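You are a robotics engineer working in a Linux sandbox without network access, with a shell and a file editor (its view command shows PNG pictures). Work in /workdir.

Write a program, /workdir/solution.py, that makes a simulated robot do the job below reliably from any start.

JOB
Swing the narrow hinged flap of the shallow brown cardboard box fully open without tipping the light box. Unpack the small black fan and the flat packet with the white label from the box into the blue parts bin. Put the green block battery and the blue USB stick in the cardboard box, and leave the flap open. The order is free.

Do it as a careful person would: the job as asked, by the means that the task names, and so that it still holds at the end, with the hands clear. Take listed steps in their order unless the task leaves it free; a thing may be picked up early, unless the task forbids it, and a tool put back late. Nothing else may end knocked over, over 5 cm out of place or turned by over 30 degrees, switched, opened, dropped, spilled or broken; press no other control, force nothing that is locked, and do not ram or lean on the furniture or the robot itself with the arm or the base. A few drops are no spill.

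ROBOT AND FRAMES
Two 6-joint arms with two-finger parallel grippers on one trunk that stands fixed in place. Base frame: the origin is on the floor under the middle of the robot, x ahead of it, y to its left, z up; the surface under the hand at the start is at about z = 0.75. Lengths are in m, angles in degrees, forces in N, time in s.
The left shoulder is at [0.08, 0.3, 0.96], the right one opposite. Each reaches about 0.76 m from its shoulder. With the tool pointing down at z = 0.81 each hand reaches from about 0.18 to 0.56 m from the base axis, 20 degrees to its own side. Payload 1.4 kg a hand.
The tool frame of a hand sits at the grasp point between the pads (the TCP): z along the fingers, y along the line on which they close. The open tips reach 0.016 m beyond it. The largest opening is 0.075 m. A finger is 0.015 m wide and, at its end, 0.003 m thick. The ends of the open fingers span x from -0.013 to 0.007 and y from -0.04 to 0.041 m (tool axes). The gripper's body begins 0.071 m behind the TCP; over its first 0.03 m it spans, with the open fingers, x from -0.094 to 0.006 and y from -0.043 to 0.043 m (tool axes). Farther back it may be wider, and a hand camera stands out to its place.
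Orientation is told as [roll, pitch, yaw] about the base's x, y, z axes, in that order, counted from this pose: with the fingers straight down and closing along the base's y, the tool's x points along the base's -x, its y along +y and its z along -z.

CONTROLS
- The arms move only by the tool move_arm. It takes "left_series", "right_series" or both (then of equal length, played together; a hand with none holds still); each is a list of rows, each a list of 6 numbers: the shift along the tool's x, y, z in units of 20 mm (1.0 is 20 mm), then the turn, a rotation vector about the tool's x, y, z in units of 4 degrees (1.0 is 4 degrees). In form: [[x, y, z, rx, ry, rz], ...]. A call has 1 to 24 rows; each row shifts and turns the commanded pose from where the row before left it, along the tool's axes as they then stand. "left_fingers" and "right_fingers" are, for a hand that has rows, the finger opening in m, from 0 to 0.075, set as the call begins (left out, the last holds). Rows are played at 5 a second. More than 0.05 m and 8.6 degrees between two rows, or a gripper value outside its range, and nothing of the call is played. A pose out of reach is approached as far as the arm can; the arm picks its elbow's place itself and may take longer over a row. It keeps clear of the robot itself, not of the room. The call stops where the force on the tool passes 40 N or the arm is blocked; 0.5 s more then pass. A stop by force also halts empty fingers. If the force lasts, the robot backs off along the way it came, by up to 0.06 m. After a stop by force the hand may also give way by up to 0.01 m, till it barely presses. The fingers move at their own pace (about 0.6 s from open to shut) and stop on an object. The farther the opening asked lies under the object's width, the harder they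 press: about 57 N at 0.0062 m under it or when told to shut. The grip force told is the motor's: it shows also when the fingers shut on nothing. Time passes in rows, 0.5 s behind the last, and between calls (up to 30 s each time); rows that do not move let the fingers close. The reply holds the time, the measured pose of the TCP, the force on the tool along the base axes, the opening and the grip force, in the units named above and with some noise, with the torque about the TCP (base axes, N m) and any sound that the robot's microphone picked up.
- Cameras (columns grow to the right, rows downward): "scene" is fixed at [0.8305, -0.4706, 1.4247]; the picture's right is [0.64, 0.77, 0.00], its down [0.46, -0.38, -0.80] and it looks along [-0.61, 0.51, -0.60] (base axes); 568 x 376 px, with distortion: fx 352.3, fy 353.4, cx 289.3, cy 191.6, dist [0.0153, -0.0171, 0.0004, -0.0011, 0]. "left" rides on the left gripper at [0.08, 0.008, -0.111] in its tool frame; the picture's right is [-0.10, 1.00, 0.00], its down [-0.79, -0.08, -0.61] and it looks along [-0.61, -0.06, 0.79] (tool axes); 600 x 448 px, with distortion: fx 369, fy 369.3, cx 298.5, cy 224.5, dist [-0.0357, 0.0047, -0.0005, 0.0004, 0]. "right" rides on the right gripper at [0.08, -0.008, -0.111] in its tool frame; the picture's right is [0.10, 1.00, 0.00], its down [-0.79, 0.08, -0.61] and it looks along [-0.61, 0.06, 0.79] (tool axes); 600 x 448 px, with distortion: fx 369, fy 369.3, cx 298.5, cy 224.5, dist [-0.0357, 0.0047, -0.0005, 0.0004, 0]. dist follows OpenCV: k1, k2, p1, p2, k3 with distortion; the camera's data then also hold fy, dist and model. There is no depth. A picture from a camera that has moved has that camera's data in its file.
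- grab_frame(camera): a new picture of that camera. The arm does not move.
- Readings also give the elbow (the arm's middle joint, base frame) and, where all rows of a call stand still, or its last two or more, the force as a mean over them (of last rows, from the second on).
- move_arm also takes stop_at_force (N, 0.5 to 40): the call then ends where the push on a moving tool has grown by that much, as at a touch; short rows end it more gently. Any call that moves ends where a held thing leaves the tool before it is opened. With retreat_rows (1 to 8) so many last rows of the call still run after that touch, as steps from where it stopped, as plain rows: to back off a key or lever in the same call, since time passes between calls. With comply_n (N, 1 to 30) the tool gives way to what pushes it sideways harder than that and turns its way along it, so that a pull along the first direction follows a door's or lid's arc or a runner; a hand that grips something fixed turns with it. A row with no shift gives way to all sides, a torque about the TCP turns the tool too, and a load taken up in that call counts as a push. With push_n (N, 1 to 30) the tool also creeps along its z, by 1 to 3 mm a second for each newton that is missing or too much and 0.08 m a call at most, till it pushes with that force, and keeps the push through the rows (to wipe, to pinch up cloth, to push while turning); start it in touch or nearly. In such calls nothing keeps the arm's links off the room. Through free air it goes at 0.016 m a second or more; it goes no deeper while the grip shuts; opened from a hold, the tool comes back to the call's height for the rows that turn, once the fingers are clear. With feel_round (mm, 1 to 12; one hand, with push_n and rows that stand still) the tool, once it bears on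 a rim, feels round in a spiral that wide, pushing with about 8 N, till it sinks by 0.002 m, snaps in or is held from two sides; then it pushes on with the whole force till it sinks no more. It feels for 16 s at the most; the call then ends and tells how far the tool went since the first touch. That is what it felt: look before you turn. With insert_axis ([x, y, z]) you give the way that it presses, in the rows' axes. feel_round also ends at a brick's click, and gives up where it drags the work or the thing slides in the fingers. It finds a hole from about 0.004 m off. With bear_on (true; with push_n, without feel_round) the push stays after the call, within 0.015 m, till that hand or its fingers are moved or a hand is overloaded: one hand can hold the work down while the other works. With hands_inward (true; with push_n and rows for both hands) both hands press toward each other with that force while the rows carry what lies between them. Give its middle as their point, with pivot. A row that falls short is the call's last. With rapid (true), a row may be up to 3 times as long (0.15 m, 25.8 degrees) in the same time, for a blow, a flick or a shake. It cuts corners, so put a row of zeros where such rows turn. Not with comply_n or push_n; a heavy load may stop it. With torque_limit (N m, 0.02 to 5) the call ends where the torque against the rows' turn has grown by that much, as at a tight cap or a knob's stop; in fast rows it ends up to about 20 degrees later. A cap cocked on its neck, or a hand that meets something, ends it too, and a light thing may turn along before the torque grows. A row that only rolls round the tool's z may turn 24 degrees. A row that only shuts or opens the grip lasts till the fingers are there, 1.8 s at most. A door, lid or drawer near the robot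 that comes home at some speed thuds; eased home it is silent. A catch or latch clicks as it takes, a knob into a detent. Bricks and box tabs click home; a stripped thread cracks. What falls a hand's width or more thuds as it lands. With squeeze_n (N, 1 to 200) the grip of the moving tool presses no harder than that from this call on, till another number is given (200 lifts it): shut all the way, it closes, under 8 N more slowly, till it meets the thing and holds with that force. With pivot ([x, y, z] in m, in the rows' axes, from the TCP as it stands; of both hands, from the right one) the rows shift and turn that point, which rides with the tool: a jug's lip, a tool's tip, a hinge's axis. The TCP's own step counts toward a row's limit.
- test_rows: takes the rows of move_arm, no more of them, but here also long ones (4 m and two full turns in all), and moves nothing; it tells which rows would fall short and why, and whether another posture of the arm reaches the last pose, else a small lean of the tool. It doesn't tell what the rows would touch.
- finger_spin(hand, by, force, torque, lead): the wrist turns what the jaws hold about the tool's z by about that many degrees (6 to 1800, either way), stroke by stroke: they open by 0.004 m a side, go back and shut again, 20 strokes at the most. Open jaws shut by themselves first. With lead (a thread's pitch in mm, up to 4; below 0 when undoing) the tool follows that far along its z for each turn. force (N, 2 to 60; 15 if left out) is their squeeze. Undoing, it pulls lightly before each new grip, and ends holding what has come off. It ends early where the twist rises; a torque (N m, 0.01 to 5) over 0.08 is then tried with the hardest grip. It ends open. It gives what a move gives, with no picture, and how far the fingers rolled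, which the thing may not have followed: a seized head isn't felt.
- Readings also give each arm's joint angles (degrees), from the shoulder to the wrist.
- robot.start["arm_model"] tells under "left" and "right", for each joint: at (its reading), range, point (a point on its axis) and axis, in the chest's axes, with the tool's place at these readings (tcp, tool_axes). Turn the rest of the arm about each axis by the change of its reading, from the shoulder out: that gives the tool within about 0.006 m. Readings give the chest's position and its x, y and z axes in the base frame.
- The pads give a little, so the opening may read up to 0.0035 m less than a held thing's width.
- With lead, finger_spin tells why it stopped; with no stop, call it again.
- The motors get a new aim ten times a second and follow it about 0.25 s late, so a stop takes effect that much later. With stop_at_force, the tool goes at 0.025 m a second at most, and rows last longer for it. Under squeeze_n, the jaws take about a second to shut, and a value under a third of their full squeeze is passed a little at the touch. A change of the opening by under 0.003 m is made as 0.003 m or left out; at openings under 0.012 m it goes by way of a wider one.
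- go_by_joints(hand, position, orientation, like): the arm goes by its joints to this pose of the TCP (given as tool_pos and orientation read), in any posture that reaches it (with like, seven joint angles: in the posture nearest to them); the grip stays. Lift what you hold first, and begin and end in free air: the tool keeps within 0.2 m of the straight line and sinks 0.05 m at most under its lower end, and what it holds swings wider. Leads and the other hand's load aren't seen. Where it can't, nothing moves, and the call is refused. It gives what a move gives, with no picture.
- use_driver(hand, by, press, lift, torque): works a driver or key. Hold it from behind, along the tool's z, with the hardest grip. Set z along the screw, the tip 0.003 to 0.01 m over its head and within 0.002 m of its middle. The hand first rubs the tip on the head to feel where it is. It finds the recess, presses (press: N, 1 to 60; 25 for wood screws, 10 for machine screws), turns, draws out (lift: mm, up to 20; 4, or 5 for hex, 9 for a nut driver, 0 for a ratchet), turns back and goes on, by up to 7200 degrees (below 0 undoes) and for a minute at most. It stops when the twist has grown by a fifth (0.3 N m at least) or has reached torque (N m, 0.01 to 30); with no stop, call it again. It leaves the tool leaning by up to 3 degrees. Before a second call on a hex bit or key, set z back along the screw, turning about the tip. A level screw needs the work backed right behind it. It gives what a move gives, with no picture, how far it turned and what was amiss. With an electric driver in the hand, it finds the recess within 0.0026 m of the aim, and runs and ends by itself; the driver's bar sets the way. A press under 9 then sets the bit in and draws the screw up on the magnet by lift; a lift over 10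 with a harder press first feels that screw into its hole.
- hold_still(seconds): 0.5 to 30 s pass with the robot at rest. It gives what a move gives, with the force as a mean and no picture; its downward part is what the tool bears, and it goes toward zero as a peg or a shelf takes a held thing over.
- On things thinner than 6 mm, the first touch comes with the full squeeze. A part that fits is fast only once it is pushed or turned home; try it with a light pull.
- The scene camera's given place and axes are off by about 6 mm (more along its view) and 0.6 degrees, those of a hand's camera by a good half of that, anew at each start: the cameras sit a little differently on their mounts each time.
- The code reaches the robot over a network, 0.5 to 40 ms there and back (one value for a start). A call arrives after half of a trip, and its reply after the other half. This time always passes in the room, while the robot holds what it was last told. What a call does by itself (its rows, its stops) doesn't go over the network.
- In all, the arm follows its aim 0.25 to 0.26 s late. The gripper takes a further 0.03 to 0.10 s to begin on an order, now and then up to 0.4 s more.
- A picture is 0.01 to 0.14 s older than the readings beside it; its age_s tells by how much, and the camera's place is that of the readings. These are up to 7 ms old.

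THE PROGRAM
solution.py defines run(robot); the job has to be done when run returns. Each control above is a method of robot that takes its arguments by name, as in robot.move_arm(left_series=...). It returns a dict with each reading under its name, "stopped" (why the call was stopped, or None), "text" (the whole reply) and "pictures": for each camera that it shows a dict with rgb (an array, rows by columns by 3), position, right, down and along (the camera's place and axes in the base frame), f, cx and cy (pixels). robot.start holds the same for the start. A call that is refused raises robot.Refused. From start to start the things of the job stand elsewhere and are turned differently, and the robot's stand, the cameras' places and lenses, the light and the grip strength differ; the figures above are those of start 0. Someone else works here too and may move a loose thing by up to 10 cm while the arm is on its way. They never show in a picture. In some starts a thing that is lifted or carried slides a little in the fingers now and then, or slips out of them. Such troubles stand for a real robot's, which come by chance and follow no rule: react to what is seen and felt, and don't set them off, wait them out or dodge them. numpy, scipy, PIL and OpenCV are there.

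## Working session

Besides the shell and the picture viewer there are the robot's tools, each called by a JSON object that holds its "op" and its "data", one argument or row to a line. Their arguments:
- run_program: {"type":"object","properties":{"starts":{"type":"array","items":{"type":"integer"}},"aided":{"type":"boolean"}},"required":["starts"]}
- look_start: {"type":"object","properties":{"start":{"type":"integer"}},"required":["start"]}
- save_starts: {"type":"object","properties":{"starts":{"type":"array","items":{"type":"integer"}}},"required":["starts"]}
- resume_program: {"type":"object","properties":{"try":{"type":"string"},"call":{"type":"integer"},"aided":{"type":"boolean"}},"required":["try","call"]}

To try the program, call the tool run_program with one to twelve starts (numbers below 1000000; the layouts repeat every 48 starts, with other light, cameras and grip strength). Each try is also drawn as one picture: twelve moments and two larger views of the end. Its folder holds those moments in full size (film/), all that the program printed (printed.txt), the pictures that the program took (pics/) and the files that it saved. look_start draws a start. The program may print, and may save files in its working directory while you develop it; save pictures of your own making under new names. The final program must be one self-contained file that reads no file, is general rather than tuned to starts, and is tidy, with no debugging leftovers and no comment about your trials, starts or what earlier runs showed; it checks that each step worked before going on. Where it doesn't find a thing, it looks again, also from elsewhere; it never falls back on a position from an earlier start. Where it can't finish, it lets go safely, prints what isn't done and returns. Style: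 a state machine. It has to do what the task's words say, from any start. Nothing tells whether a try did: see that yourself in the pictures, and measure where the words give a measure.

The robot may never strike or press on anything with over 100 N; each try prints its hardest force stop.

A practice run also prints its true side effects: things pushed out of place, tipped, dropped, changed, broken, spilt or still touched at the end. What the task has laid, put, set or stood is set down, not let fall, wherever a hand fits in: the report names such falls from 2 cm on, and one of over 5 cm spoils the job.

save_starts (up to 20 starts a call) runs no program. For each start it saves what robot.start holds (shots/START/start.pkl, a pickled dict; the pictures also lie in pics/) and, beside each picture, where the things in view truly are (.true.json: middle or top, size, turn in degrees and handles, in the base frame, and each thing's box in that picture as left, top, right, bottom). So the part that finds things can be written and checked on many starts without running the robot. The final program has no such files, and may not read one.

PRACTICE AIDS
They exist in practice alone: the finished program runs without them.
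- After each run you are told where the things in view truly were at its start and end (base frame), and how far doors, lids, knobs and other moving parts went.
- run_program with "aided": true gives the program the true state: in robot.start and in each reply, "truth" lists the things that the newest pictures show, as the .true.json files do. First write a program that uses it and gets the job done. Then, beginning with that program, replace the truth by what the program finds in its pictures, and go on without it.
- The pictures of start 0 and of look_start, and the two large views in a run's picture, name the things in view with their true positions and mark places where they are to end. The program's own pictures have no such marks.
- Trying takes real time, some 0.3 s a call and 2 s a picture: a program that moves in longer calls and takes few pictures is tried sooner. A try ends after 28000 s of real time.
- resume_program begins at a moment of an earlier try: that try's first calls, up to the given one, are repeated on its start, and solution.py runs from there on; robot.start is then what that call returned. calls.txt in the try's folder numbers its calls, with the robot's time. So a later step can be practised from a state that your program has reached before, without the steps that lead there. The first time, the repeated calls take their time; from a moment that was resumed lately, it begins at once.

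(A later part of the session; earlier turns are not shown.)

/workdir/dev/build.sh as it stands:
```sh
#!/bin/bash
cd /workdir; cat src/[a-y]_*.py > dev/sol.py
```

```bash
cd /workdir && cat src/g_planning.py
```

```text
# ---------------------------------------------------------------- planning

OVER_CLUTTER = TABLE + 0.06     # the hands travel above this
RISES = np.array([0.0, 0.012, 0.025, 0.04, 0.06, 0.085, 0.11])      # steps from a hold up to its hover pose
DEEP_RISES = np.array([0.0, 0.012, 0.025, 0.04, 0.07, 0.11, 0.15])
LOW = 3                         # the step at which the hand takes its last look


def crowding(gap):
    """The cost of coming this near to something."""
    return np.where(gap > 0.002, 0.5 * (np.maximum(0.015 - gap, 0) / 0.004) ** 2, np.inf)


def strain(hand, paths):
    """The cost of joints near their ends, for each path."""
    slack = hand.slack(paths).min(-1)
    return np.where(slack > rad(1.5), (np.maximum(rad(5) - slack, 0) / rad(3)) ** 2, np.inf)


def cheapest(costs, rest, bound=np.inf, batch=40):
    """The index and sum of the least cost, where the dearly computed rest is only added as long as it can matter."""
    order, best = np.argsort(costs), (None, bound)
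    for start in range(0, min(len(order), 30 * batch), batch):
        chosen = order[start:start + batch]
        chosen = chosen[costs[chosen] < best[1] - 0.1]
        if not len(chosen):
            break
        totals = costs[chosen] + rest(chosen)
        if totals.min() < best[1]:
            best = chosen[totals.argmin()], totals.min()
    return best


def path_gaps(hand, paths, *others, **more):
    return hand.gaps(paths.reshape(-1, 6), *others, **more).reshape(paths.shape[:-1])


def plan_route(hand, goal, blocks, random):
    """Angles along a free way to the goal, and the gap at each."""
    def trace(bends, count):
        share = np.linspace(0, 1, count)[:, None]
        waves = np.sin(np.pi * share * np.arange(1, bends.shape[-2] + 1))
        return hand.now + share * (goal - hand.now) + waves @ bends

    def gaps(paths):
        return path_gaps(hand, paths, blocks, hand.width, hand.held, OVER_CLUTTER)

    def acceptable(path):
        gap = gaps(path)
        return gap.min() >= min(0.02, gap[0] - 0.003, gap[-1] - 0.003) and hand.slack(path[1:]).min() > 0

    bends, spread = np.zeros((3, 6)), np.outer([1, 0.5, 0.3], rad([10, 14, 14, 14, 8, 14]))
    if not acceptable(trace(bends, 40)):
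        for _ in range(14):
            tries = bends + spread * random.normal(size=(48, 3, 6)) * (np.arange(48) > 0)[:, None, None]
            paths = trace(tries, 18)
            trouble = (np.maximum(0.04 - gaps(paths), 0) / 0.01) ** 2 + 300 * np.maximum(rad(2) - hand.slack(paths), 0)
            costs = (norm(np.diff(paths, axis=1)) * (1 + trouble[:, 1:] + trouble[:, :-1])).sum(1) + trouble.max(1)
            elite = tries[np.argsort(costs)[:7]]
            bends, spread = elite.mean(0), 0.45 * spread + 0.55 * elite.std(0)
    path = trace(bends, 40)
    gap = gaps(path)
    if gap.min() < min(0.005, gap[0] - 0.005, gap[-1] - 0.005) or hand.slack(path[3:]).min() < -rad(1):
        raise Trouble(f"no free way for the {hand.name} hand")
    return path[1:], gap[1:]


def plan_view(hand, target, blocks, random, distance=0.3, toward=UP, unlike=()):
    """Angles from which the camera sees a point well, above the fingers; if asked, far from earlier ones."""
    count = 600
    heading = np.arctan2(*(target - hand.base)[1::-1])
    lean = np.c_[random.normal(0, rad(16), (count, 2)), np.zeros(count)]
    axes = turn(lean) @ spin(heading + random.uniform(-2.1, 2.1, count)) @ DOWN
    sight = axes @ (hand.mount[1] @ [0, -0.28, 0.96])
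    eyes = target - sight * distance * random.uniform(0.9, 1.15, (count, 1))
    angles = hand.angles(eyes - axes @ hand.mount[0], axes)
    costs = strain(hand, angles[:, None]) + 0.3 * norm(np.nan_to_num(angles - hand.now))
    costs += (norm(sight + toward) / rad(28 if len(unlike) else 16)) ** 2
    for earlier in unlike:
        costs += 2 * np.exp(-norm(np.nan_to_num(angles - earlier) / rad([20, 30, 40, 30, 22, 60])) ** 2 / 2)

    def rest(chosen):
        ray = np.linspace(eyes[chosen], target, 14, axis=1)[:, :-2]
        hidden = np.any([(block.distance(ray) < 0.012).any(1) for block in blocks + ROBOT], 0)
        return 6 * hidden + crowding(hand.gaps(angles[chosen], blocks, hand.width, hand.held, OVER_CLUTTER) - 0.025)

    index, _ = cheapest(costs, rest)
    return None if index is None else angles[index]


@dataclass
class Hold:
    """A pose at which a hand takes or leaves an item, with the way up from it."""
    hand: Hand
    path: np.ndarray
    opening: float
    item: Block             # the item where it rests
    held: Block             # the item in the tool frame
    cost: float


def ways_up(hand, positions, axes, deep):
    """Paths from these poses up to hover poses: straight up, and outside the bin then back along the fingers."""
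    rises = (DEEP_RISES if deep else RISES)[:, None]
    back = 0 if deep else np.maximum(rises - 0.025, 0)
    paths = hand.leaning(positions[:, None] + (rises - back) * UP - back * axes[:, None, :, 2], axes[:, None])
    paths[:, 0] = hand.angles(positions, axes)
    return paths


def plan_grasps(hand, bench, name, other):
    """For each side and lean of the fingers, the best hold on an item; cheapest first."""
    item, blocks = bench.things[name], bench.obstacles(name) + other.blocks(other.rest())
    bulk, holds = padded(name, item), []
    for quarter, pitch in itertools.product(range(4), rad([0, -10, 10, -20, 20, -30, 30])):
        length, width = item.size[[quarter % 2, 1 - quarter % 2]]
        if bulk.size[1 - quarter % 2] > 0.062:
            continue
        level = spin(item.yaw + quarter * np.pi / 2)
        side, shift = combinations(rad([0, -4, 4, -8, 8, -13, 13]), [0, -0.2, 0.2]).T
        axes = level @ turn(np.outer(side, [1, 0, 0])) @ turn([0, pitch, 0]) @ DOWN
        for spare, cost in ((0.026, 0.0), (0.013, 1.5)):
            opening = min(OPEN, width + spare)
            lowest = item.foot + 0.0015 + opening / 2 * np.abs(np.sin(side)) + 0.006 * abs(np.sin(pitch))
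            depth = np.minimum(item.foot + item.size[2] - lowest, 0.02)
            middle = item.centre + np.outer(shift * length, level[:, 0]) + np.outer(item.size[2] - depth, UP) / 2
            positions = middle + axes[..., 2] * (depth / 2 / -axes[:, 2, 2] - TIP)[:, None] + 0.001 * axes[..., 0]
            paths = ways_up(hand, positions, axes, bench.container(item.centre) == "bin")
            costs = cost + strain(hand, paths) + (pitch / rad(16)) ** 2 + (side / rad(7)) ** 2 + 30 * shift ** 2
            costs += np.where(depth > 0.004, 0.02 / np.maximum(depth, 0.004), np.inf) + 0.5 * (width > length)
            tips = positions[:, None] + combinations([0], [-opening / 2, opening / 2], [TIP]) @ axes.transpose(0, 2, 1)
            costs += 3 * ramp(bench.room(tips, False).min(1), 0.009, -0.008) * (item.foot < TABLE + FLOOR / 2)
            index, total = cheapest(costs, lambda chosen: crowding(
                path_gaps(hand, paths[chosen], blocks, opening).min(1)), batch=7)
            if index is not None:
                offset = axes[index].T @ (item.centre - positions[index])
                held = Block(offset * [1, 0, 1], (level @ turn([0, pitch, 0]) @ DOWN).T @ item.axes, bulk.size)
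                holds.append(Hold(hand, paths[index], opening, item, held, total))
            if total < cost + 4 or opening == OPEN and width + 0.013 > OPEN - 0.004:
                break
    return sorted(holds, key=lambda hold: hold.cost)


def spots(bench, name, goal, receiver):
    """Places and turns for an item in a container, or on free bench within the receiver's reach; and their costs."""
    others = [padded(other, block) for other, block in bench.things.items() if other != name]
    if goal:
        container = bench.things[goal]
        places = container.world(combinations(np.linspace(-0.075, 0.075, 11), [-0.03, -0.015, 0, 0.015, 0.03], [0]))
        yaws = container.yaw + rad(np.arange(0, 360, 15 if goal == "bin" else 30))
        costs = (container.local(places)[:, 1] / 0.05) ** 2
        if goal == "bin" and not any(bench.stowed(other) for other in GOALS if other != name and GOALS[other] == goal):
            costs += 3 * ramp(np.abs(container.local(places)[:, 0]), 0.035, -0.04)      # leave room for the next
        others = [block for block in others if block.size[0] < 0.1]
    else:
        places = Grid([0.22, -0.3], [0.58, 0.3], 0.02).points(TABLE).reshape(-1, 3)
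        room = np.min([bench.room(places, True)] + [block.distance(places) for block in others], 0)
        costs = np.where(room > 0.045, (np.maximum(0.085 - room, 0) / 0.02) ** 2, np.inf)
        costs += (np.maximum(norm((places - receiver.base)[:, :2]) - 0.45, 0) / 0.035) ** 2
        costs += (np.maximum(0.15 - bench.things["bin"].distance(places), 0) / 0.04) ** 2
        best = np.argsort(costs)[:50]
        places, costs, yaws = places[best], costs[best], rad(np.arange(0, 360, 30))
    for block in others:
        costs = costs + (np.maximum(0.05 - block.distance(places * [1, 1, 0] + TABLE * UP), 0) / 0.02) ** 2
    place, yaw = combinations(np.arange(len(places)), yaws).T
    return places[place.astype(int), :2], yaw, costs[place.astype(int)]


def plan_release(hand, bench, name, body, held, goal, other, bound=np.inf):
    """The best hold at which to set down an item held like this, in a container or for the other hand."""
    blocks = bench.obstacles(name) + other.blocks(other.rest())
    places, yaws, costs = spots(bench, name, goal, other)
    tilts = rad([0, 4] if held.size[2] > held.size[1] else [0, 5, 10])
    places, yaws = np.tile(places, (len(tilts), 1)), np.tile(yaws, len(tilts))
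    tilt, costs = np.repeat(tilts, len(costs)), np.tile(costs, len(tilts))
    across = np.cross(np.c_[places - hand.base[:2], 0 * tilt], UP)
    rests = turn(across * (tilt / norm(across))[:, None]) @ spin(yaws)
    axes = rests @ held.axes.T
    floor = TABLE + FLOOR * bool(goal)
    middles = np.c_[places, floor + np.abs(rests[:, 2]) @ held.size / 2]
    positions = middles - axes @ held.centre
    opening = min(OPEN, np.abs(held.axes[1]) @ held.size + 0.011)
    tips = positions[:, None] + combinations([-0.006, 0.006], [-opening / 2, opening / 2], [TIP]) @ axes.transpose(0, 2, 1)
    positions[:, 2] += np.maximum(floor - tips[..., 2].min(1), -0.002)       # a little too deep, to touch for sure
    angles = hand.angles(positions, axes)
    costs = costs + (tilt / rad(6)) ** 2 + strain(hand, angles[:, None])
    if hand.held:                   # of like places, keep to the one that the hand is over
        costs += 0.5 * np.minimum(norm(np.nan_to_num(angles - hand.now)[:, [0, 5]] * [12, 3]), 1)

    def rest(chosen):
        paths = ways_up(hand, positions[chosen], axes[chosen], goal == "bin")
        total = strain(hand, paths)
        good = np.isfinite(total)
        if good.any():
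            total[good] += crowding(path_gaps(hand, paths[good], blocks, opening, held).min(1))
        return total

    inside = np.ones(len(costs), bool)
    if goal:
        corners = middles[:, None] + (CUBE * held.size) @ rests.transpose(0, 2, 1)
        inside = bench.things[goal].covers(corners, -0.013).all(1)
        if goal == "bin":           # the fingers' broad ends have to fit in as well
            broad = combinations([-0.094, 0.006], [-opening / 2 - 0.025, opening / 2 + 0.025], [-0.054])
            inside &= bench.things[goal].covers(positions[:, None] + broad @ axes.transpose(0, 2, 1), -0.008).all(1)
    index, total = cheapest(np.where(inside, costs, np.inf), rest, bound)
    if index is None:
        return None
    path = ways_up(hand, positions[[index]], axes[[index]], goal == "bin")[0]
    return Hold(hand, path, opening, Block.upright(places[index], yaws[index], body, floor), held, total)


def plan_transfer(hand, bench, name, goal, other):
    """The cheapest pair of holds that takes an item to a container, or into the other hand's reach."""
    best, bound = None, np.inf
    for grasp in plan_grasps(hand, bench, name, other)[:10]:
        if grasp.cost < bound - 0.3:
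            release = plan_release(hand, bench, name, grasp.item.size, grasp.held, goal, other, bound - grasp.cost)
            if release:
                best, bound = grasp, grasp.cost + release.cost
    return best, bound


def flap_stroke(along, lean, last_lean):
    """Places of the shut fingers' tips in the box's frame, and their lean toward its middle, that swing the flap."""
    width = np.interp(along, *FLAP_ENDS.T)
    radius = width - 0.011
    dip = [(width + 0.045, 0.085), (width + 0.025, 0.04), (width + 0.012, 0.005), (width + 0.008, -0.013),
           (radius, -0.013), (radius, 0.0)]
    swing = np.linspace(rad(20), FLAP_OPEN, 12)
    arc = np.c_[np.cos(swing), np.sin(swing)] * radius + np.outer(ramp(swing, rad(160), rad(60)), [0, 0.002])
    away = arc[-1] + [[0, 0.02], [0.01, 0.06], [0.03, 0.11]]
    section = np.vstack([dip, arc, away])
    leans = np.interp(np.r_[[0] * len(dip), swing, [np.inf] * len(away)], rad([70, 190]), [lean, last_lean])
    return HINGE + np.c_[np.full(len(section), along), section], leans


def plan_flap(hand, bench, other):
    """Angles that slip the fingertips under the flap's edge and swing it over; and their cost."""
    box, blocks = bench.things["box"], bench.obstacles("flap") + other.blocks(other.rest())
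    strokes = combinations(np.arange(-0.08, 0.071, 0.01), rad([45, 38]), rad([15, 28]))
    turns = combinations(rad([0, -12, 12, -24, 24, -33, 33]), rad([0, 20, -20, 180, 200, 160]))
    tips, leans = (np.repeat(part, len(turns), 0) for part in zip(*[flap_stroke(*stroke) for stroke in strokes]))
    (along, lean, last_lean), (pitch, roll) = np.repeat(strokes, len(turns), 0).T, np.tile(turns, (len(strokes), 1)).T
    axes = box.axes @ turn(leans[..., None] * [-1, 0, 0]) @ (turn(np.outer(pitch, [0, 1, 0])) @ spin(roll) @ DOWN)[:, None]
    positions = box.world(tips) - TIP * axes[..., 2]
    paths = hand.angles(positions, axes)
    costs = strain(hand, paths[:, 1:-2]) + ((along - 0.05) / 0.08) ** 2 + (pitch / rad(16)) ** 2
    costs += 2 * (lean < rad(40)) + (last_lean > rad(20)) + 10 * np.sin(roll) ** 2
    costs[axes[:, 0, :, 0] @ box.axes[:, 1] > 0.01] = np.inf         # the fingers' broad side must not face the flap
    free = np.ix_(np.isfinite(costs), [0, -2, -1])
    paths[free] = hand.leaning(positions[free], axes[free])
    index, total = cheapest(costs + strain(hand, paths), lambda chosen: crowding(
        path_gaps(hand, paths[chosen][:, np.r_[:6, 9:21:3, 17]], blocks, 0.0, floor=TABLE).min(1)), batch=24)
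    return (None if index is None else paths[index]), total
```

```bash
cd /workdir && cat src/h_job.py
```

```text
# ---------------------------------------------------------------- the job

SQUEEZE = 30            # N
ATTEMPTS = 5            # failures allowed for each part of the job
MOST_STATES = 150       # the job ends after so many steps, whatever happens
RELAY = 8.0             # the cost of handing an item over by way of the bench


class Job:
    """The state machine: each state is a method that returns the next one."""

    def __init__(self, robot):
        self.robot = robot
        self.left, self.right = Hand(robot, "left"), Hand(robot, "right")
        self.bench = Bench()
        self.random = np.random.default_rng(0)
        self.tones = {"scene": [], "left": [], "right": []}
        self.scene_pose = None
        self.surveyed = False
        self.failures = dict.fromkeys(["survey", "flap", *ITEMS], 0)
        self.relays = dict.fromkeys(ITEMS, 0)
        self.task = "survey"
        self.grasp = self.goal = self.release = None
        self.inspections = 0

    def run(self):
        state = self.survey
        for _ in range(MOST_STATES):
            try:
                state = state()
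            except (Trouble, self.robot.Refused) as trouble:
                print(f"{self.task}: {trouble}")
                self.failures[self.task] += 1
                state = self.recover if self.failures[self.task] < 2 * ATTEMPTS else None
            if state is None:
                break
        self.leave()

    # ------------------------------------------------------------ looking

    def toned(self, view):
        """Give a view the bench's colour, as its camera has seen it so far."""
        tones, wood = self.tones[view.camera], woody(view) & view.usable
        if wood.mean() > 0.03:
            tones.append(np.median(view.log[wood], 0))
        view.bench = np.median(tones or [np.log([190, 155, 115])], 0).astype(np.float32)
        return view

    def overview(self):
        view = View(self.robot.grab_frame(camera="scene")["pictures"]["scene"], "scene")
        view.position, view.axes = self.scene_pose or view.told
        for hand in (self.left, self.right):
            for block in hand.blocks(hand.now):
                view.usable &= ~view.silhouette(block.corners())
        return self.toned(view)

    def look(self, hand):
        return self.toned(hand.picture())

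    def look_at(self, point, hand=None, **wishes):
        """A picture of a point by this hand, or by the nearest that can; None if there is no such view."""
        for hand in [hand] if hand else sorted((self.left, self.right), key=lambda one: norm(one.base - point)):
            angles = plan_view(hand, point, self.bench.obstacles(), self.random, **wishes)
            if angles is not None:
                self.park(self.other(hand))
                self.travel(hand, angles)
                return self.look(hand)
        return None

    def watch(self, *but):
        """Notice from the scene camera whether something has been moved meanwhile."""
        view = self.overview()
        for name, last in list(self.bench.things.items()):
            if name not in but:
                block, score = self.bench.search(name, [view], last)
                if score > SURE[name] + 0.1 and norm(block.centre - last.centre) > 0.02:
                    self.bench.things[name] = block

    def find(self, name):
        """Look for a thing where it was, where the scene camera sees it, and then all over the bench."""
        bench = self.bench
        bench.lose(name)
        for hand in (self.left, self.right):
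            self.park(hand)
        hint, score = bench.search(name, [self.overview()], None)
        places = [bench.lost[name]] if name in bench.lost else []
        places.insert(int(score < SURE[name]), hint.centre)
        places += [bench.things[other].centre for other in WALLS if other in bench.things]
        places += list(combinations([0.33, 0.5], [-0.35, -0.17, 0.0, 0.17, 0.35], [TABLE]))
        for place in places:
            view = self.look_at(place)
            if view and bench.locate(name, [view]):
                return
        raise Trouble(f"the {name} is nowhere to be seen")

    # ------------------------------------------------------------ moving

    def other(self, hand):
        return self.left if hand is self.right else self.right

    def move(self, hand, path, step=0.04, **options):
        stopped = hand.follow(path, step, **options)
        if stopped:
            raise Trouble(f"the {hand.name} hand was stopped: {stopped}")

    def travel(self, hand, angles):
        if np.abs(angles - hand.now).max() > rad(1):
            other = self.other(hand)
            path, gaps = plan_route(hand, angles, self.bench.obstacles() + other.blocks(other.now), self.random)
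            self.move(hand, path, np.clip(gaps + 0.005, 0.012, 0.04))

    def park(self, hand):
        if np.abs(hand.rest() - hand.now).max() > rad(8):
            self.travel(hand, hand.rest())

    def rise(self, hand, height):
        """Straight up to this height."""
        position, axes = hand.pose(hand.now)
        if position[2] < height:
            way = np.linspace(position, [*position[:2], height], 8)[1:]
            path = hand.leaning(way, np.array([axes] * len(way)))
            hand.follow(path[hand.slack(path) > 0], 0.015)

    def lower(self, hand, path):
        """The last steps down to a hold. The arm is soft, so what is in the way holds it up: tells by how much."""
        hand.settle(path[LOW], 0.003)
        for steps in (path[LOW - 1:0:-1], path[:1]):
            self.move(hand, steps, 0.01)
            if hand.miss(steps[-1]) > 0.009:
                break
        else:
            hand.settle(path[0], tries=1)
        return hand.miss(path[0])

    def let_go(self, hand):
        """Set the held item down right below the hand."""
        position, axes = hand.pose(hand.now)
        drop = (position + hand.held.corners() @ axes.T)[:, 2].min() - TABLE
        for way in np.linspace(position, position - drop * UP, int(drop / 0.02) + 2)[1:]:
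            angles = hand.leaning(way, axes)
            if hand.slack(angles) < 0 or hand.follow([angles], 0.01) or hand.miss(angles) > 0.009:
                break
        hand.fingers(min(OPEN, hand.width + 0.012))
        hand.held = None
        self.rise(hand, position[2])

    # ------------------------------------------------------------ states

    def survey(self):
        """Find the box in the scene picture, and take the hands out of the way."""
        bench = self.bench
        self.rise(self.left, 0.95)
        view = self.overview()
        bench.locate("packet", [view])
        packet = bench.things.pop("packet", None)
        box, score = find_box([view], packet and packet.centre, 0.08)
        if score < 0.25:
            box, score = max((box, score), find_box([view]), key=lambda fit: fit[1])
        if score < 0.2:
            raise Trouble("the box is not in the scene picture")
        bench.things["box"] = box
        bench.mark_backdrop()
        bench.locate("bin", [view], doubt=0.1)
        for hand in (self.left, self.right):
            self.park(hand)
        view = self.overview()
        for name in ("bin", "battery", "stick"):
            bench.locate(name, [view], anywhere=True, doubt=0.1)
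        return self.calibrate

    def calibrate(self):
        """Look over the bench from many postures, and learn from that where the hands truly are."""
        bench, hands = self.bench, (self.right, self.left)
        box = bench.things["box"]
        between = box.world([0, 0.19, -0.015])
        bin_, battery, stick = (bench.things[name].centre if name in bench.things else between
                                for name in ("bin", "battery", "stick"))
        sights = ([box.centre, between, box.centre, battery, box.centre, stick, box.centre],
                  [bin_, between, bin_, stick, bin_, battery, between])
        views = []
        for hand, points in zip(hands, sights):
            for point in points:
                unlike = [view.angles for view in views if view.camera == hand.name]
                distance = 0.36 if point is bin_ else 0.31
                views += filter(None, [self.look_at(point, hand, distance=distance, unlike=unlike)])
            self.park(hand)
        scene = self.overview()
        for hand in hands:
            hand.mount = hand.told_mount
            seat_camera(hand, [view for view in views if view.camera == hand.name])
        if not Calibration(hands, [scene] + views).run(box):
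            raise Trouble("too few points agree between the pictures")
        self.scene_pose = scene.position, scene.axes
        box, score = find_box([view for view in views if view.camera == "right"], box.centre)
        if score < SURE["box"]:
            raise Trouble("the box is not where the scene picture showed it")
        bench.things["box"] = box
        bench.mark_backdrop()
        for name in ("bin", "packet", "battery", "stick"):
            if not bench.locate(name, views, anywhere=True):
                bench.lose(name)
        bench.locate_covered_fan([view for view in views if view.camera == "right"])
        for view in views:
            bench.note_clutter(view)
        self.surveyed = True
        return self.choose

    def flap_shut(self):
        return self.bench.flap < FLAP_OPEN - rad(15)

    def undone(self):
        return (["flap"] if self.flap_shut() else []) + [name for name in ITEMS if not self.bench.stowed(name)]

    def choose(self):
        """Take up the first open task among those that have failed least; the flap goes first."""
        tasks = [task for task in self.undone() if self.failures[task] < ATTEMPTS]
        if not tasks:
            return self.inspect
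        self.task = "flap" if "flap" in tasks else min(tasks, key=self.failures.get)
        return self.open_flap if self.task == "flap" else self.approach

    def see_box(self, tilt):
        """A picture of the box from above, or tilted to face the hinge, with the box and what is in it located."""
        for _ in range(2):
            box = self.bench.things["box"]
            view = self.look_at(box.world(HINGE / 2), self.right, toward=box.axes @ [0, np.sin(tilt), np.cos(tilt)])
            if view and self.bench.locate("box", [view]):
                return view
            self.park(self.right)
            self.bench.locate("box", [self.overview()])
        raise Trouble("the box is not to be seen")

    def open_flap(self):
        """Slip the shut fingertips under the flap's edge, and take it round the hinge to its stop."""
        bench, hand = self.bench, self.right
        view = self.see_box(0.0)
        bench.locate("packet", [view])
        bench.locate_covered_fan([view])
        box, (path, _) = bench.things["box"], plan_flap(hand, bench, self.left)
        if path is None:
            raise Trouble("the flap is out of reach")
        hand.fingers(0.0, squeeze_n=SQUEEZE)
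        self.travel(hand, path[0])
        seen, score = bench.search("box", [self.look(hand), self.overview()], box)
        if score > SURE["box"] and norm(seen.centre - box.centre) > 0.012:
            bench.things["box"] = seen
            raise Trouble("the box has been moved")
        self.move(hand, path[1:3], 0.02)
        hand.settle(path[2])
        for angles in path[3:5]:
            self.move(hand, [angles], 0.006)
            if hand.miss(angles) > 0.008:
                raise Trouble("the fingers met something under the flap")
        self.move(hand, path[5:18], 0.007)
        hand.settle(path[17], tries=1)
        self.move(hand, path[18:], 0.02)
        bench.flap = FLAP_OPEN
        hand.fingers(OPEN)
        return self.check_flap

    def check_flap(self):
        bench = self.bench
        views = [self.see_box(rad(35)), self.see_box(rad(-8))]
        bench.flap = flap_angle(views, bench.things["box"])
        if self.flap_shut():
            raise Trouble(f"it stands at {np.degrees(bench.flap):.0f} degrees")
        for name in ("fan", "packet"):
            if not bench.stowed(name) and not bench.locate(name, views):
                bench.lose(name)
        return self.choose

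    def plan(self):
        """Settle which hand takes the item, how, and whether to its container or to the other hand."""
        name, options = self.task, []
        for goal, extra in ((GOALS[name], 0.0), (None, RELAY * (1 + 2 * self.relays[name]))):
            for hand in (self.right, self.left):
                if min([cost for cost, _, _ in options], default=np.inf) > extra + 2:
                    grasp, cost = plan_transfer(hand, self.bench, name, goal, self.other(hand))
                    options.append((cost + extra, grasp, goal))
        _, self.grasp, self.goal = min(options, key=lambda option: option[0])
        if self.grasp is None or not self.goal and self.relays[name] >= 3:
            raise Trouble("no hand can take it where it lies")

    def correct_grasp(self, doubt):
        """Look at the item and fit the grasp to it; False if it has been moved, or is gone."""
        name, old, bench = self.task, self.grasp, self.bench
        view = self.look(old.hand)
        if not bench.locate(name, [view], doubt=doubt):
            self.rise(old.hand, 0.93)
            self.find(name)
            return False
        bench.note_clutter(view)
        grasps = plan_grasps(old.hand, bench, name, self.other(old.hand))
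        self.grasp = min(grasps, key=lambda new: new.cost + 25 * norm(new.path[0] - old.path[0]), default=old)
        return bool(grasps) and norm(self.grasp.path[0] - old.path[0]) < rad(15) and norm(
            self.grasp.item.centre - old.item.centre) < 0.02

    def approach(self):
        """Bring a hand over the item, looking from above and again from close by."""
        for name in (self.task, GOALS[self.task]):
            if name not in self.bench.things:
                self.find(name)
        for _ in range(4):
            if self.bench.stowed(self.task):
                return self.choose
            for hand in (self.left, self.right):
                self.rise(hand, 0.87)
            self.plan()
            hand = self.grasp.hand
            self.park(self.other(hand))
            hand.fingers(self.grasp.opening)
            self.travel(hand, self.grasp.path[-1])
            self.watch(self.task)
            if self.correct_grasp(0.0):
                self.move(hand, self.grasp.path[:LOW - 1:-1], 0.02, **{f"{hand.name}_fingers": self.grasp.opening})
                if self.correct_grasp(0.1):
                    return self.pick
        raise Trouble("it does not stay where it was seen")

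    def gripping(self, hand):
        return -0.007 < hand.width - np.abs(hand.held.axes[1]) @ hand.held.size < 0.005

    def pick(self):
        grasp, hand = self.grasp, self.grasp.hand
        if self.lower(hand, grasp.path) > 0.007:
            raise Trouble("the fingers met something on the way down")
        hand.fingers(0.0, squeeze_n=SQUEEZE)
        position, axes = hand.pose(hand.now)
        hand.held = replace(grasp.held, centre=axes.T @ (grasp.item.centre - position) * [1, 0, 1])
        if not self.gripping(hand):
            hand.held = None
            hand.fingers(grasp.opening)
            raise Trouble("the fingers missed it")
        del self.bench.things[self.task]
        self.move(hand, grasp.path[1:], 0.015)
        return self.carry

    def carry(self):
        """Bring the item over its place, and make sure of that place."""
        hand, bench, goal = self.grasp.hand, self.bench, self.goal
        for looks in range(4):
            if not self.gripping(hand):
                raise Trouble("it slipped out of the fingers")
            self.release = plan_release(hand, bench, self.task, self.grasp.item.size, hand.held, goal, self.other(hand))
            if self.release is None:
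                raise Trouble("there is no room to set it down")
            if looks and hand.miss(self.release.path[-1]) < 0.02:
                return self.place
            self.travel(hand, self.release.path[-1])
            self.watch()
            view = self.look(hand)
            if goal:
                bench.locate(goal, [view, self.overview()])
            bench.note_clutter(view)
        raise Trouble("its place does not stay where it was seen")

    def place(self):
        release, hand, name = self.release, self.release.hand, self.task
        self.travel(hand, release.path[-1])
        hand.settle(release.path[-1], 0.003)
        self.move(hand, release.path[-2:LOW - 1:-1], 0.012)
        held_up = self.lower(hand, release.path)
        if not self.gripping(hand):
            raise Trouble("it slipped out of the fingers")
        if held_up > 0.015:
            raise Trouble("it met something on the way down")
        hand.fingers(release.opening)
        hand.held = None
        self.bench.things[name] = release.item
        self.relays[name] += not self.goal
        self.move(hand, release.path[1:], 0.015)
        hand.fingers(OPEN)
        if not self.bench.locate(name, [self.look(hand)]):
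            self.find(name)
        return self.choose if self.bench.stowed(name) else self.approach

    def recover(self):
        """Get clear after trouble, and go on with what is in the hand, or look again."""
        reply = self.robot.hold_still(seconds=1.0)
        for hand in (self.left, self.right):
            hand.read(reply)
            if hand.held and not self.gripping(hand):
                self.bench.lost[self.task] = np.array([*hand.pose(hand.now)[0][:2], TABLE])
                hand.held = None
            self.rise(hand, 0.93)
            if hand.held:
                if self.failures[self.task] >= ATTEMPTS:
                    self.goal = None
                return self.carry
            if hand.width < OPEN - 0.002:
                hand.fingers(OPEN)
        if not self.surveyed:
            return self.survey if self.failures["survey"] < ATTEMPTS else None
        return self.choose

    def inspect(self):
        """Look into both containers once more, and take up again whatever is amiss."""
        bench = self.bench
        self.inspections += 1
        for container in WALLS:
            view = container in bench.things and self.look_at(bench.things[container].centre)
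            for name in [container] + [name for name in ITEMS if GOALS[name] == container]:
                if view and not bench.locate(name, [view]) and name in ITEMS:
                    bench.lose(name)
        again = any(self.failures[task] < ATTEMPTS for task in self.undone())
        return self.choose if again and self.inspections < 4 else None

    def leave(self):
        for hand in (self.left, self.right):
            try:
                if hand.held:
                    self.let_go(hand)
                self.park(hand)
            except (Trouble, self.robot.Refused) as trouble:
                print(f"the {hand.name} hand stays where it is: {trouble}")
        undone = self.undone()
        print("not done: " + ", ".join(undone) if undone else "done")


def run(robot):
    Job(robot).run()
```

```bash
cd /workdir && cat src/d_finding.py && cat dev/mk.sh dev/runsum.sh && ls dev
```

```text
# ---------------------------------------------------------------- finding things

BOX_SIZE = (0.21, 0.155, 0.03)          # x runs along the hinge, y from the hinge to the opposite wall
BIN_SIZE = (0.235, 0.148, 0.125)
FLOOR = 0.004                           # thickness of either one's bottom
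HINGE = np.array([0.0, -0.079, 0.014])  # in the box's frame
FLAP_SHUT, FLAP_OPEN = rad(13), rad(203)
FLAP_ENDS = np.array([[-0.095, 0.032], [0.105, 0.052]])     # place along the hinge, and width there
HUB = 0.0118                            # radius of the fan's label
BENCH = np.array([[0.1, -0.65], [0.75, 0.6]])               # where things are searched for

# What each item looks like: its colour, and its body's size in each way that it can rest.
ITEMS = {"fan": ("dark", [(0.06, 0.06, 0.025), (0.06, 0.025, 0.06)]),
         "packet": ("white", [(0.055, 0.045, 0.012)]),
         "battery": ("green", [(0.026, 0.018, 0.045), (0.045, 0.026, 0.018), (0.045, 0.018, 0.026)]),
         "stick": ("blue", [(0.044, 0.018, 0.009), (0.044, 0.009, 0.018)])}


def ramp(value, middle, width):
    return np.clip(0.5 + (value - middle) / width, 0, 1)


def colour_map(view, colour):
    """How surely each pixel has this colour, judged against the bench's own."""
    if not view.maps:
        red, green, blue = cv2.split(view.log - view.bench)
        light, bluish, greenish = (red + green + blue) / 3, blue - red, green - (red + blue) / 2
        view.maps = {
            "blue": ramp(bluish, 0.74, 0.16),
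            "green": ramp(greenish, 0.11, 0.08) * ramp(bluish, 0.75, -0.1) * ramp(light, -1.7, 0.2),
            "dark": ramp(light, -0.8, -0.3) * ramp(bluish, 0.85, -0.2) * ramp(bluish, 0.0, 0.2),
            "white": ramp(light, -0.2, 0.2) * ramp(bluish, 0.24, 0.16) * ramp(bluish, 0.8, -0.1),
            "wood": (ramp(bluish, 0.17, -0.1) * ramp(bluish, -0.55, 0.1) * ramp(np.abs(greenish), 0.09, -0.04)
                     * ramp(light, -1.2, 0.2))}
    return view.maps[colour]


def blobs(view, colour, length):
    """The colour's patches, filled in, less those too long for a thing of this length."""
    if (colour, length) not in view.maps:
        scale = view.lens[0, 0] / (view.position[2] - TABLE)
        found = colour_map(view, colour) * view.usable
        found = cv2.morphologyEx(found, cv2.MORPH_CLOSE, disc(max(1, round(0.0015 * scale))))
        if colour == "dark":                        # dark things run into shadows and cables
            gaps, _ = ndimage.label(found < 0.5)
            found[(np.bincount(gaps.ravel()) < (0.035 * scale) ** 2)[gaps] & (gaps > 0)] = 1
        else:
            solid = np.zeros(view.shape, np.uint8)
            for outline in cv2.findContours(np.uint8(found > 0.4), cv2.RETR_EXTERNAL, cv2.CHAIN_APPROX_SIMPLE)[0]:
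                spread = cv2.minAreaRect(view.ground(outline[:, 0], TABLE + 0.03)[:, :2].astype(np.float32))[1]
                if length > 0.1 or max(spread) < length + 0.045:
                    cv2.fillConvexPoly(solid, cv2.convexHull(outline), 1)
            found = np.maximum(found * cv2.dilate(solid, disc(1)), cv2.erode(solid, disc(1)))
        view.maps[colour, length] = found
    return view.maps[colour, length]


def visible(view, grid, height, screens):
    """Where the view shows this level plane, given upright blocks that stand in the way."""
    seen = grid.warp(view, view.usable.astype(np.uint8), height)
    seen[(grid.points(height) - view.position) @ view.axes[:, 2] < 0.02] = 0
    for block in screens:
        corners = block.corners()
        if corners[:, 2].max() > height:
            rise = np.clip(corners[:, 2:], height, view.position[2] - 0.02) - view.position[2]
            shadow = grid.pixel(view.position + (corners - view.position) * (height - view.position[2]) / rise)
            cv2.fillConvexPoly(seen, cv2.convexHull(np.round(shadow).astype(np.int32)), 0)
    return seen > 0


def merged(views, maps, known):
    """One map from those of several views, the near ones counting most; zero where nothing is seen."""
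    weights = np.array([(view.position[2] - TABLE) ** -2 for view in views], np.float32)[:, None, None]
    return (weights * np.multiply(maps, known)).sum(0) / np.maximum((weights * known).sum(0), weights.min())


def footprint(views, grid, colour, length, heights, screens):
    """1 where both the foot and the top of an upright thing would fall on its colour; -1 on bare ground."""
    maps, known = [], []
    for view in views:
        thing = blobs(view, colour, length)
        bare = sum(colour_map(view, other) for other in ("wood", "blue", "white") if other != colour)
        seen = np.array([visible(view, grid, height, screens) for height in heights])
        thing, bare = (seen * [grid.warp(view, image, height) for height in heights]
                       for image in (thing, np.minimum(bare, 1 - thing)))
        maps.append(thing.min(0) - bare.max(0))
        known.append(seen.all(0) | (maps[-1] < -0.5))
    return merged(views, maps, known)


def best_match(grid, layers, reach, yaws, near):
    """The score, place and yaw at which patterns fit their maps best; of like fits, the one near a place.

    A layer is a function that gives the map on a grid, and one that gives the pattern at level points.
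    """
    half = np.ceil(reach / grid.step) * grid.step
    points = Grid([-half, -half], [half - 1e-9, half - 1e-9], grid.step).points(0.0)
    maps = [evidence(grid).astype(np.float32) for evidence, _ in layers]
    far = 0 if near is None else np.float32(0.04 * np.tanh(norm(grid.points(0.0)[..., :2] - near[:2]) / 0.02))
    best = -np.inf, None, None
    for yaw in yaws:
        kernels = np.array([pattern(points @ spin(yaw), grid.step) for _, pattern in layers], np.float32)
        scores = sum(cv2.filter2D(image, -1, kernel, borderType=cv2.BORDER_CONSTANT)
                     for image, kernel in zip(maps, kernels / np.abs(kernels).sum()))
        _, score, _, pixel = cv2.minMaxLoc(scores - far)
        if score > best[0]:
            best = score, grid.world(pixel, TABLE)[:2], yaw
    return best


def search(layers, reach, steps, turns, near, within):
    """Match coarsely over the bench, or about a place, and then finely."""
    area = BENCH if near is None else near[:2] + np.array([[-1], [1]]) * (reach + within)
    spacing = min(rad(12), 3 * steps[0] / reach)
    _, place, yaw = best_match(Grid(*area, steps[0]), layers, reach, np.arange(*turns, spacing), near)
    grid = Grid(place - reach - 3 * steps[0], place + reach + 3 * steps[0], steps[1])
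    return best_match(grid, layers, reach, yaw + np.linspace(-1.2, 1.2, 13) * spacing, near)


def patch(points, size, step):
    """One inside a rectangle about the origin, zero outside it."""
    return ramp(np.abs(points[..., :2]), np.array(size[:2]) / 2, -step).prod(-1)


def hub_layer(views, height, screens):
    """The round white label amid the fan's dark blades."""
    def evidence(grid):
        maps = [grid.warp(view, colour_map(view, "white") - colour_map(view, "dark"), height) for view in views]
        return merged(views, maps, [visible(view, grid, height, screens) for view in views])

    def pattern(points, step):
        label, blades = (ramp(norm(points), radius, -step) for radius in (HUB, 1.5 * HUB))
        return label / label.sum() - (blades - label) / (blades - label).sum()

    return evidence, pattern


def find_upright(views, colour, size, foot, screens, near=None, within=0.12, hub=False):
    """The best place for an upright cuboid of this colour, and a score of up to 1."""
    ring, reach = 0.005 + 0.04 * size[0], norm(np.array(size[:2])) / 2 + 0.015
    heights = [foot + size[2]] if colour == "white" else [foot, foot + size[2]]     # only the label is white

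    def pattern(points, step):
        body = patch(points, size, step)
        around = patch(points, np.add(size, 2 * ring), step) - body
        return body / body.sum() - around / around.sum()

    layers = [(lambda grid: footprint(views, grid, colour, max(size), heights, screens), pattern)]
    if hub:
        layers.append(hub_layer(views, heights[-1], screens))
    steps = (0.005, 0.001) if size[0] > 0.1 else (0.002, 0.0005)
    score, place, yaw = search(layers, reach, steps, (0, np.pi), near, within)
    return Block.upright(place, yaw, size, foot), score


def relief(views, grid, height):
    """From -1 to 1: how much brighter than its surroundings each spot of cardboard or wood is."""
    maps, known = [], []
    for view in views:
        wood = (grid.warp(view, colour_map(view, "wood"), height) > 0.5) & visible(view, grid, height, [])
        light = grid.warp(view, view.log.mean(2), height)
        around, weight = (cv2.GaussianBlur(image, (0, 0), 0.005 / grid.step)
                          for image in (light * wood, wood.astype(np.float32)))
        maps.append(np.tanh((light - around / np.maximum(weight, 0.01)) / 0.06))
        known.append(wood)
    return merged(views, maps, known)


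def edge(points, start, end, step):
    """A pattern that is bright to the right of a line, and dark to its left."""
    run = np.subtract(end, start)
    along = (points[..., :2] - np.add(start, end) / 2) @ run / norm(run)
    across = (points[..., :2] - start) @ [run[1], -run[0]] / norm(run)
    width = 0.0015 + step / 2
    return (np.abs(along) < norm(run) / 2) * across / width * np.exp(-(across / width) ** 2 / 2)


def flap_edge(angle):
    """The ends of the flap's free edge in the box's frame."""
    return HINGE + np.c_[FLAP_ENDS[:, 0], np.outer(FLAP_ENDS[:, 1], [np.cos(angle), np.sin(angle)])]


def edge_layer(views, height, corners):
    return (lambda grid: relief(views, grid, height),
            lambda points, step: sum(edge(points, start, end, step) for start, end in zip(corners, corners[1:])))


def find_box(views, near=None, within=0.12, yaw=None):
    """The box, by the bright rim around its shaded inside, and a score of up to 1.

    The shut flap's edge tells its sides apart; given a rough yaw, the flap is left out.
    """
    rim = [(0.1005, -0.03), (0.1005, 0.0745), (-0.1005, 0.0745), (-0.1005, -0.06)]
    layers = [edge_layer(views, TABLE + BOX_SIZE[2], rim)]
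    if yaw is None:
        ends = flap_edge(FLAP_SHUT)
        layers.append(edge_layer(views, TABLE + BOX_SIZE[2] / 2 + ends[:, 2].mean(), ends[:, :2]))
    turns = (0, 2 * np.pi) if yaw is None else (yaw - rad(40), yaw + rad(40))
    score, place, yaw = search(layers, 0.135, (0.002, 0.001), turns, near, within)
    return Block.upright(place, yaw, BOX_SIZE), score


def flap_fits(view, box, angles):
    """For each angle of the flap, how much of its free edge shows as a step in the picture's brightness."""
    ends = box.world([flap_edge(angle) for angle in angles])
    line = view.project(np.linspace(ends[:, 0], ends[:, 1], 44, axis=1)[:, 3:-3])
    across = (line[:, -1] - line[:, 0])[:, ::-1] * [1, -1]
    across = (across / norm(across)[:, None])[:, None]
    light = view.log.mean(2)
    seen = lookup(view.usable, line) > 0.5
    fits = []
    for shift in (-2, -1, 0, 1, 2):
        far, near, near_too, far_too = (lookup(light, line + (shift + side) * across) for side in (-4.5, -1.5, 1.5, 4.5))
        step = near_too - near - (near - far + far_too - near_too) / 2       # soft shadows don't count
        fits.append(np.abs((np.tanh(step / 0.05) * seen).sum(1)) / np.maximum(seen.sum(1), 20) - 0.03 * abs(shift))
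    return np.max(fits, 0)


def flap_angle(views, box):
    """The flap's angle that the views agree on. Lying open, its edge is faint against the bench."""
    angles = np.arange(FLAP_SHUT, FLAP_OPEN + 0.01, rad(5))
    fits = []
    for view in views:
        _, across, above = box.local(view.position) - HINGE
        edge_on = np.abs(angles - np.arctan2(above, across)) < rad(22)      # the edge then merges with the rim
        fits.append(np.where(edge_on, 0.7, flap_fits(view, box, angles)))
    return angles[np.argmax(np.min(fits, 0) + 0.75 * (angles > FLAP_OPEN - rad(12)))]


#!/bin/bash
cd /workdir; dev/build.sh
if [ "$1" = final ]; then cp dev/sol.py solution.py; else cat dev/sol.py dev/debug.py $1 > solution.py; fi
python -m py_compile solution.py && wc -l solution.py
#!/bin/bash
# short digest of runs: dev/runsum.sh 015
cd /workdir; for d in runs/$1_*; do echo "== $d $(tail -1 $d/log.txt | cut -c1-16)"; grep -E 'TROUBLE|!!|  plan |FIND|  flap |fits|LET_GO' $d/log.txt | cut -c1-${2:-130}; done
__pycache__
binshape.py
boxtest.py
build.sh
caltest.py
camerr.py
colstat.py
crop.py
debug.py
ed.py
findtest.py
fitkin.py
gview.py
handtest.py
lag.py
lagfit.py
lib0.py
mapshow.py
mk.sh
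mont.py
plantest.py
reliefshow.py
rundbg.py
runsum.sh
sfm.py
shape.py
sol.py
summ.py
summ2.py
t1.py
t2.py
t3.py
tips.py
woodtest.py
x_flap.py
x_lag.py
```

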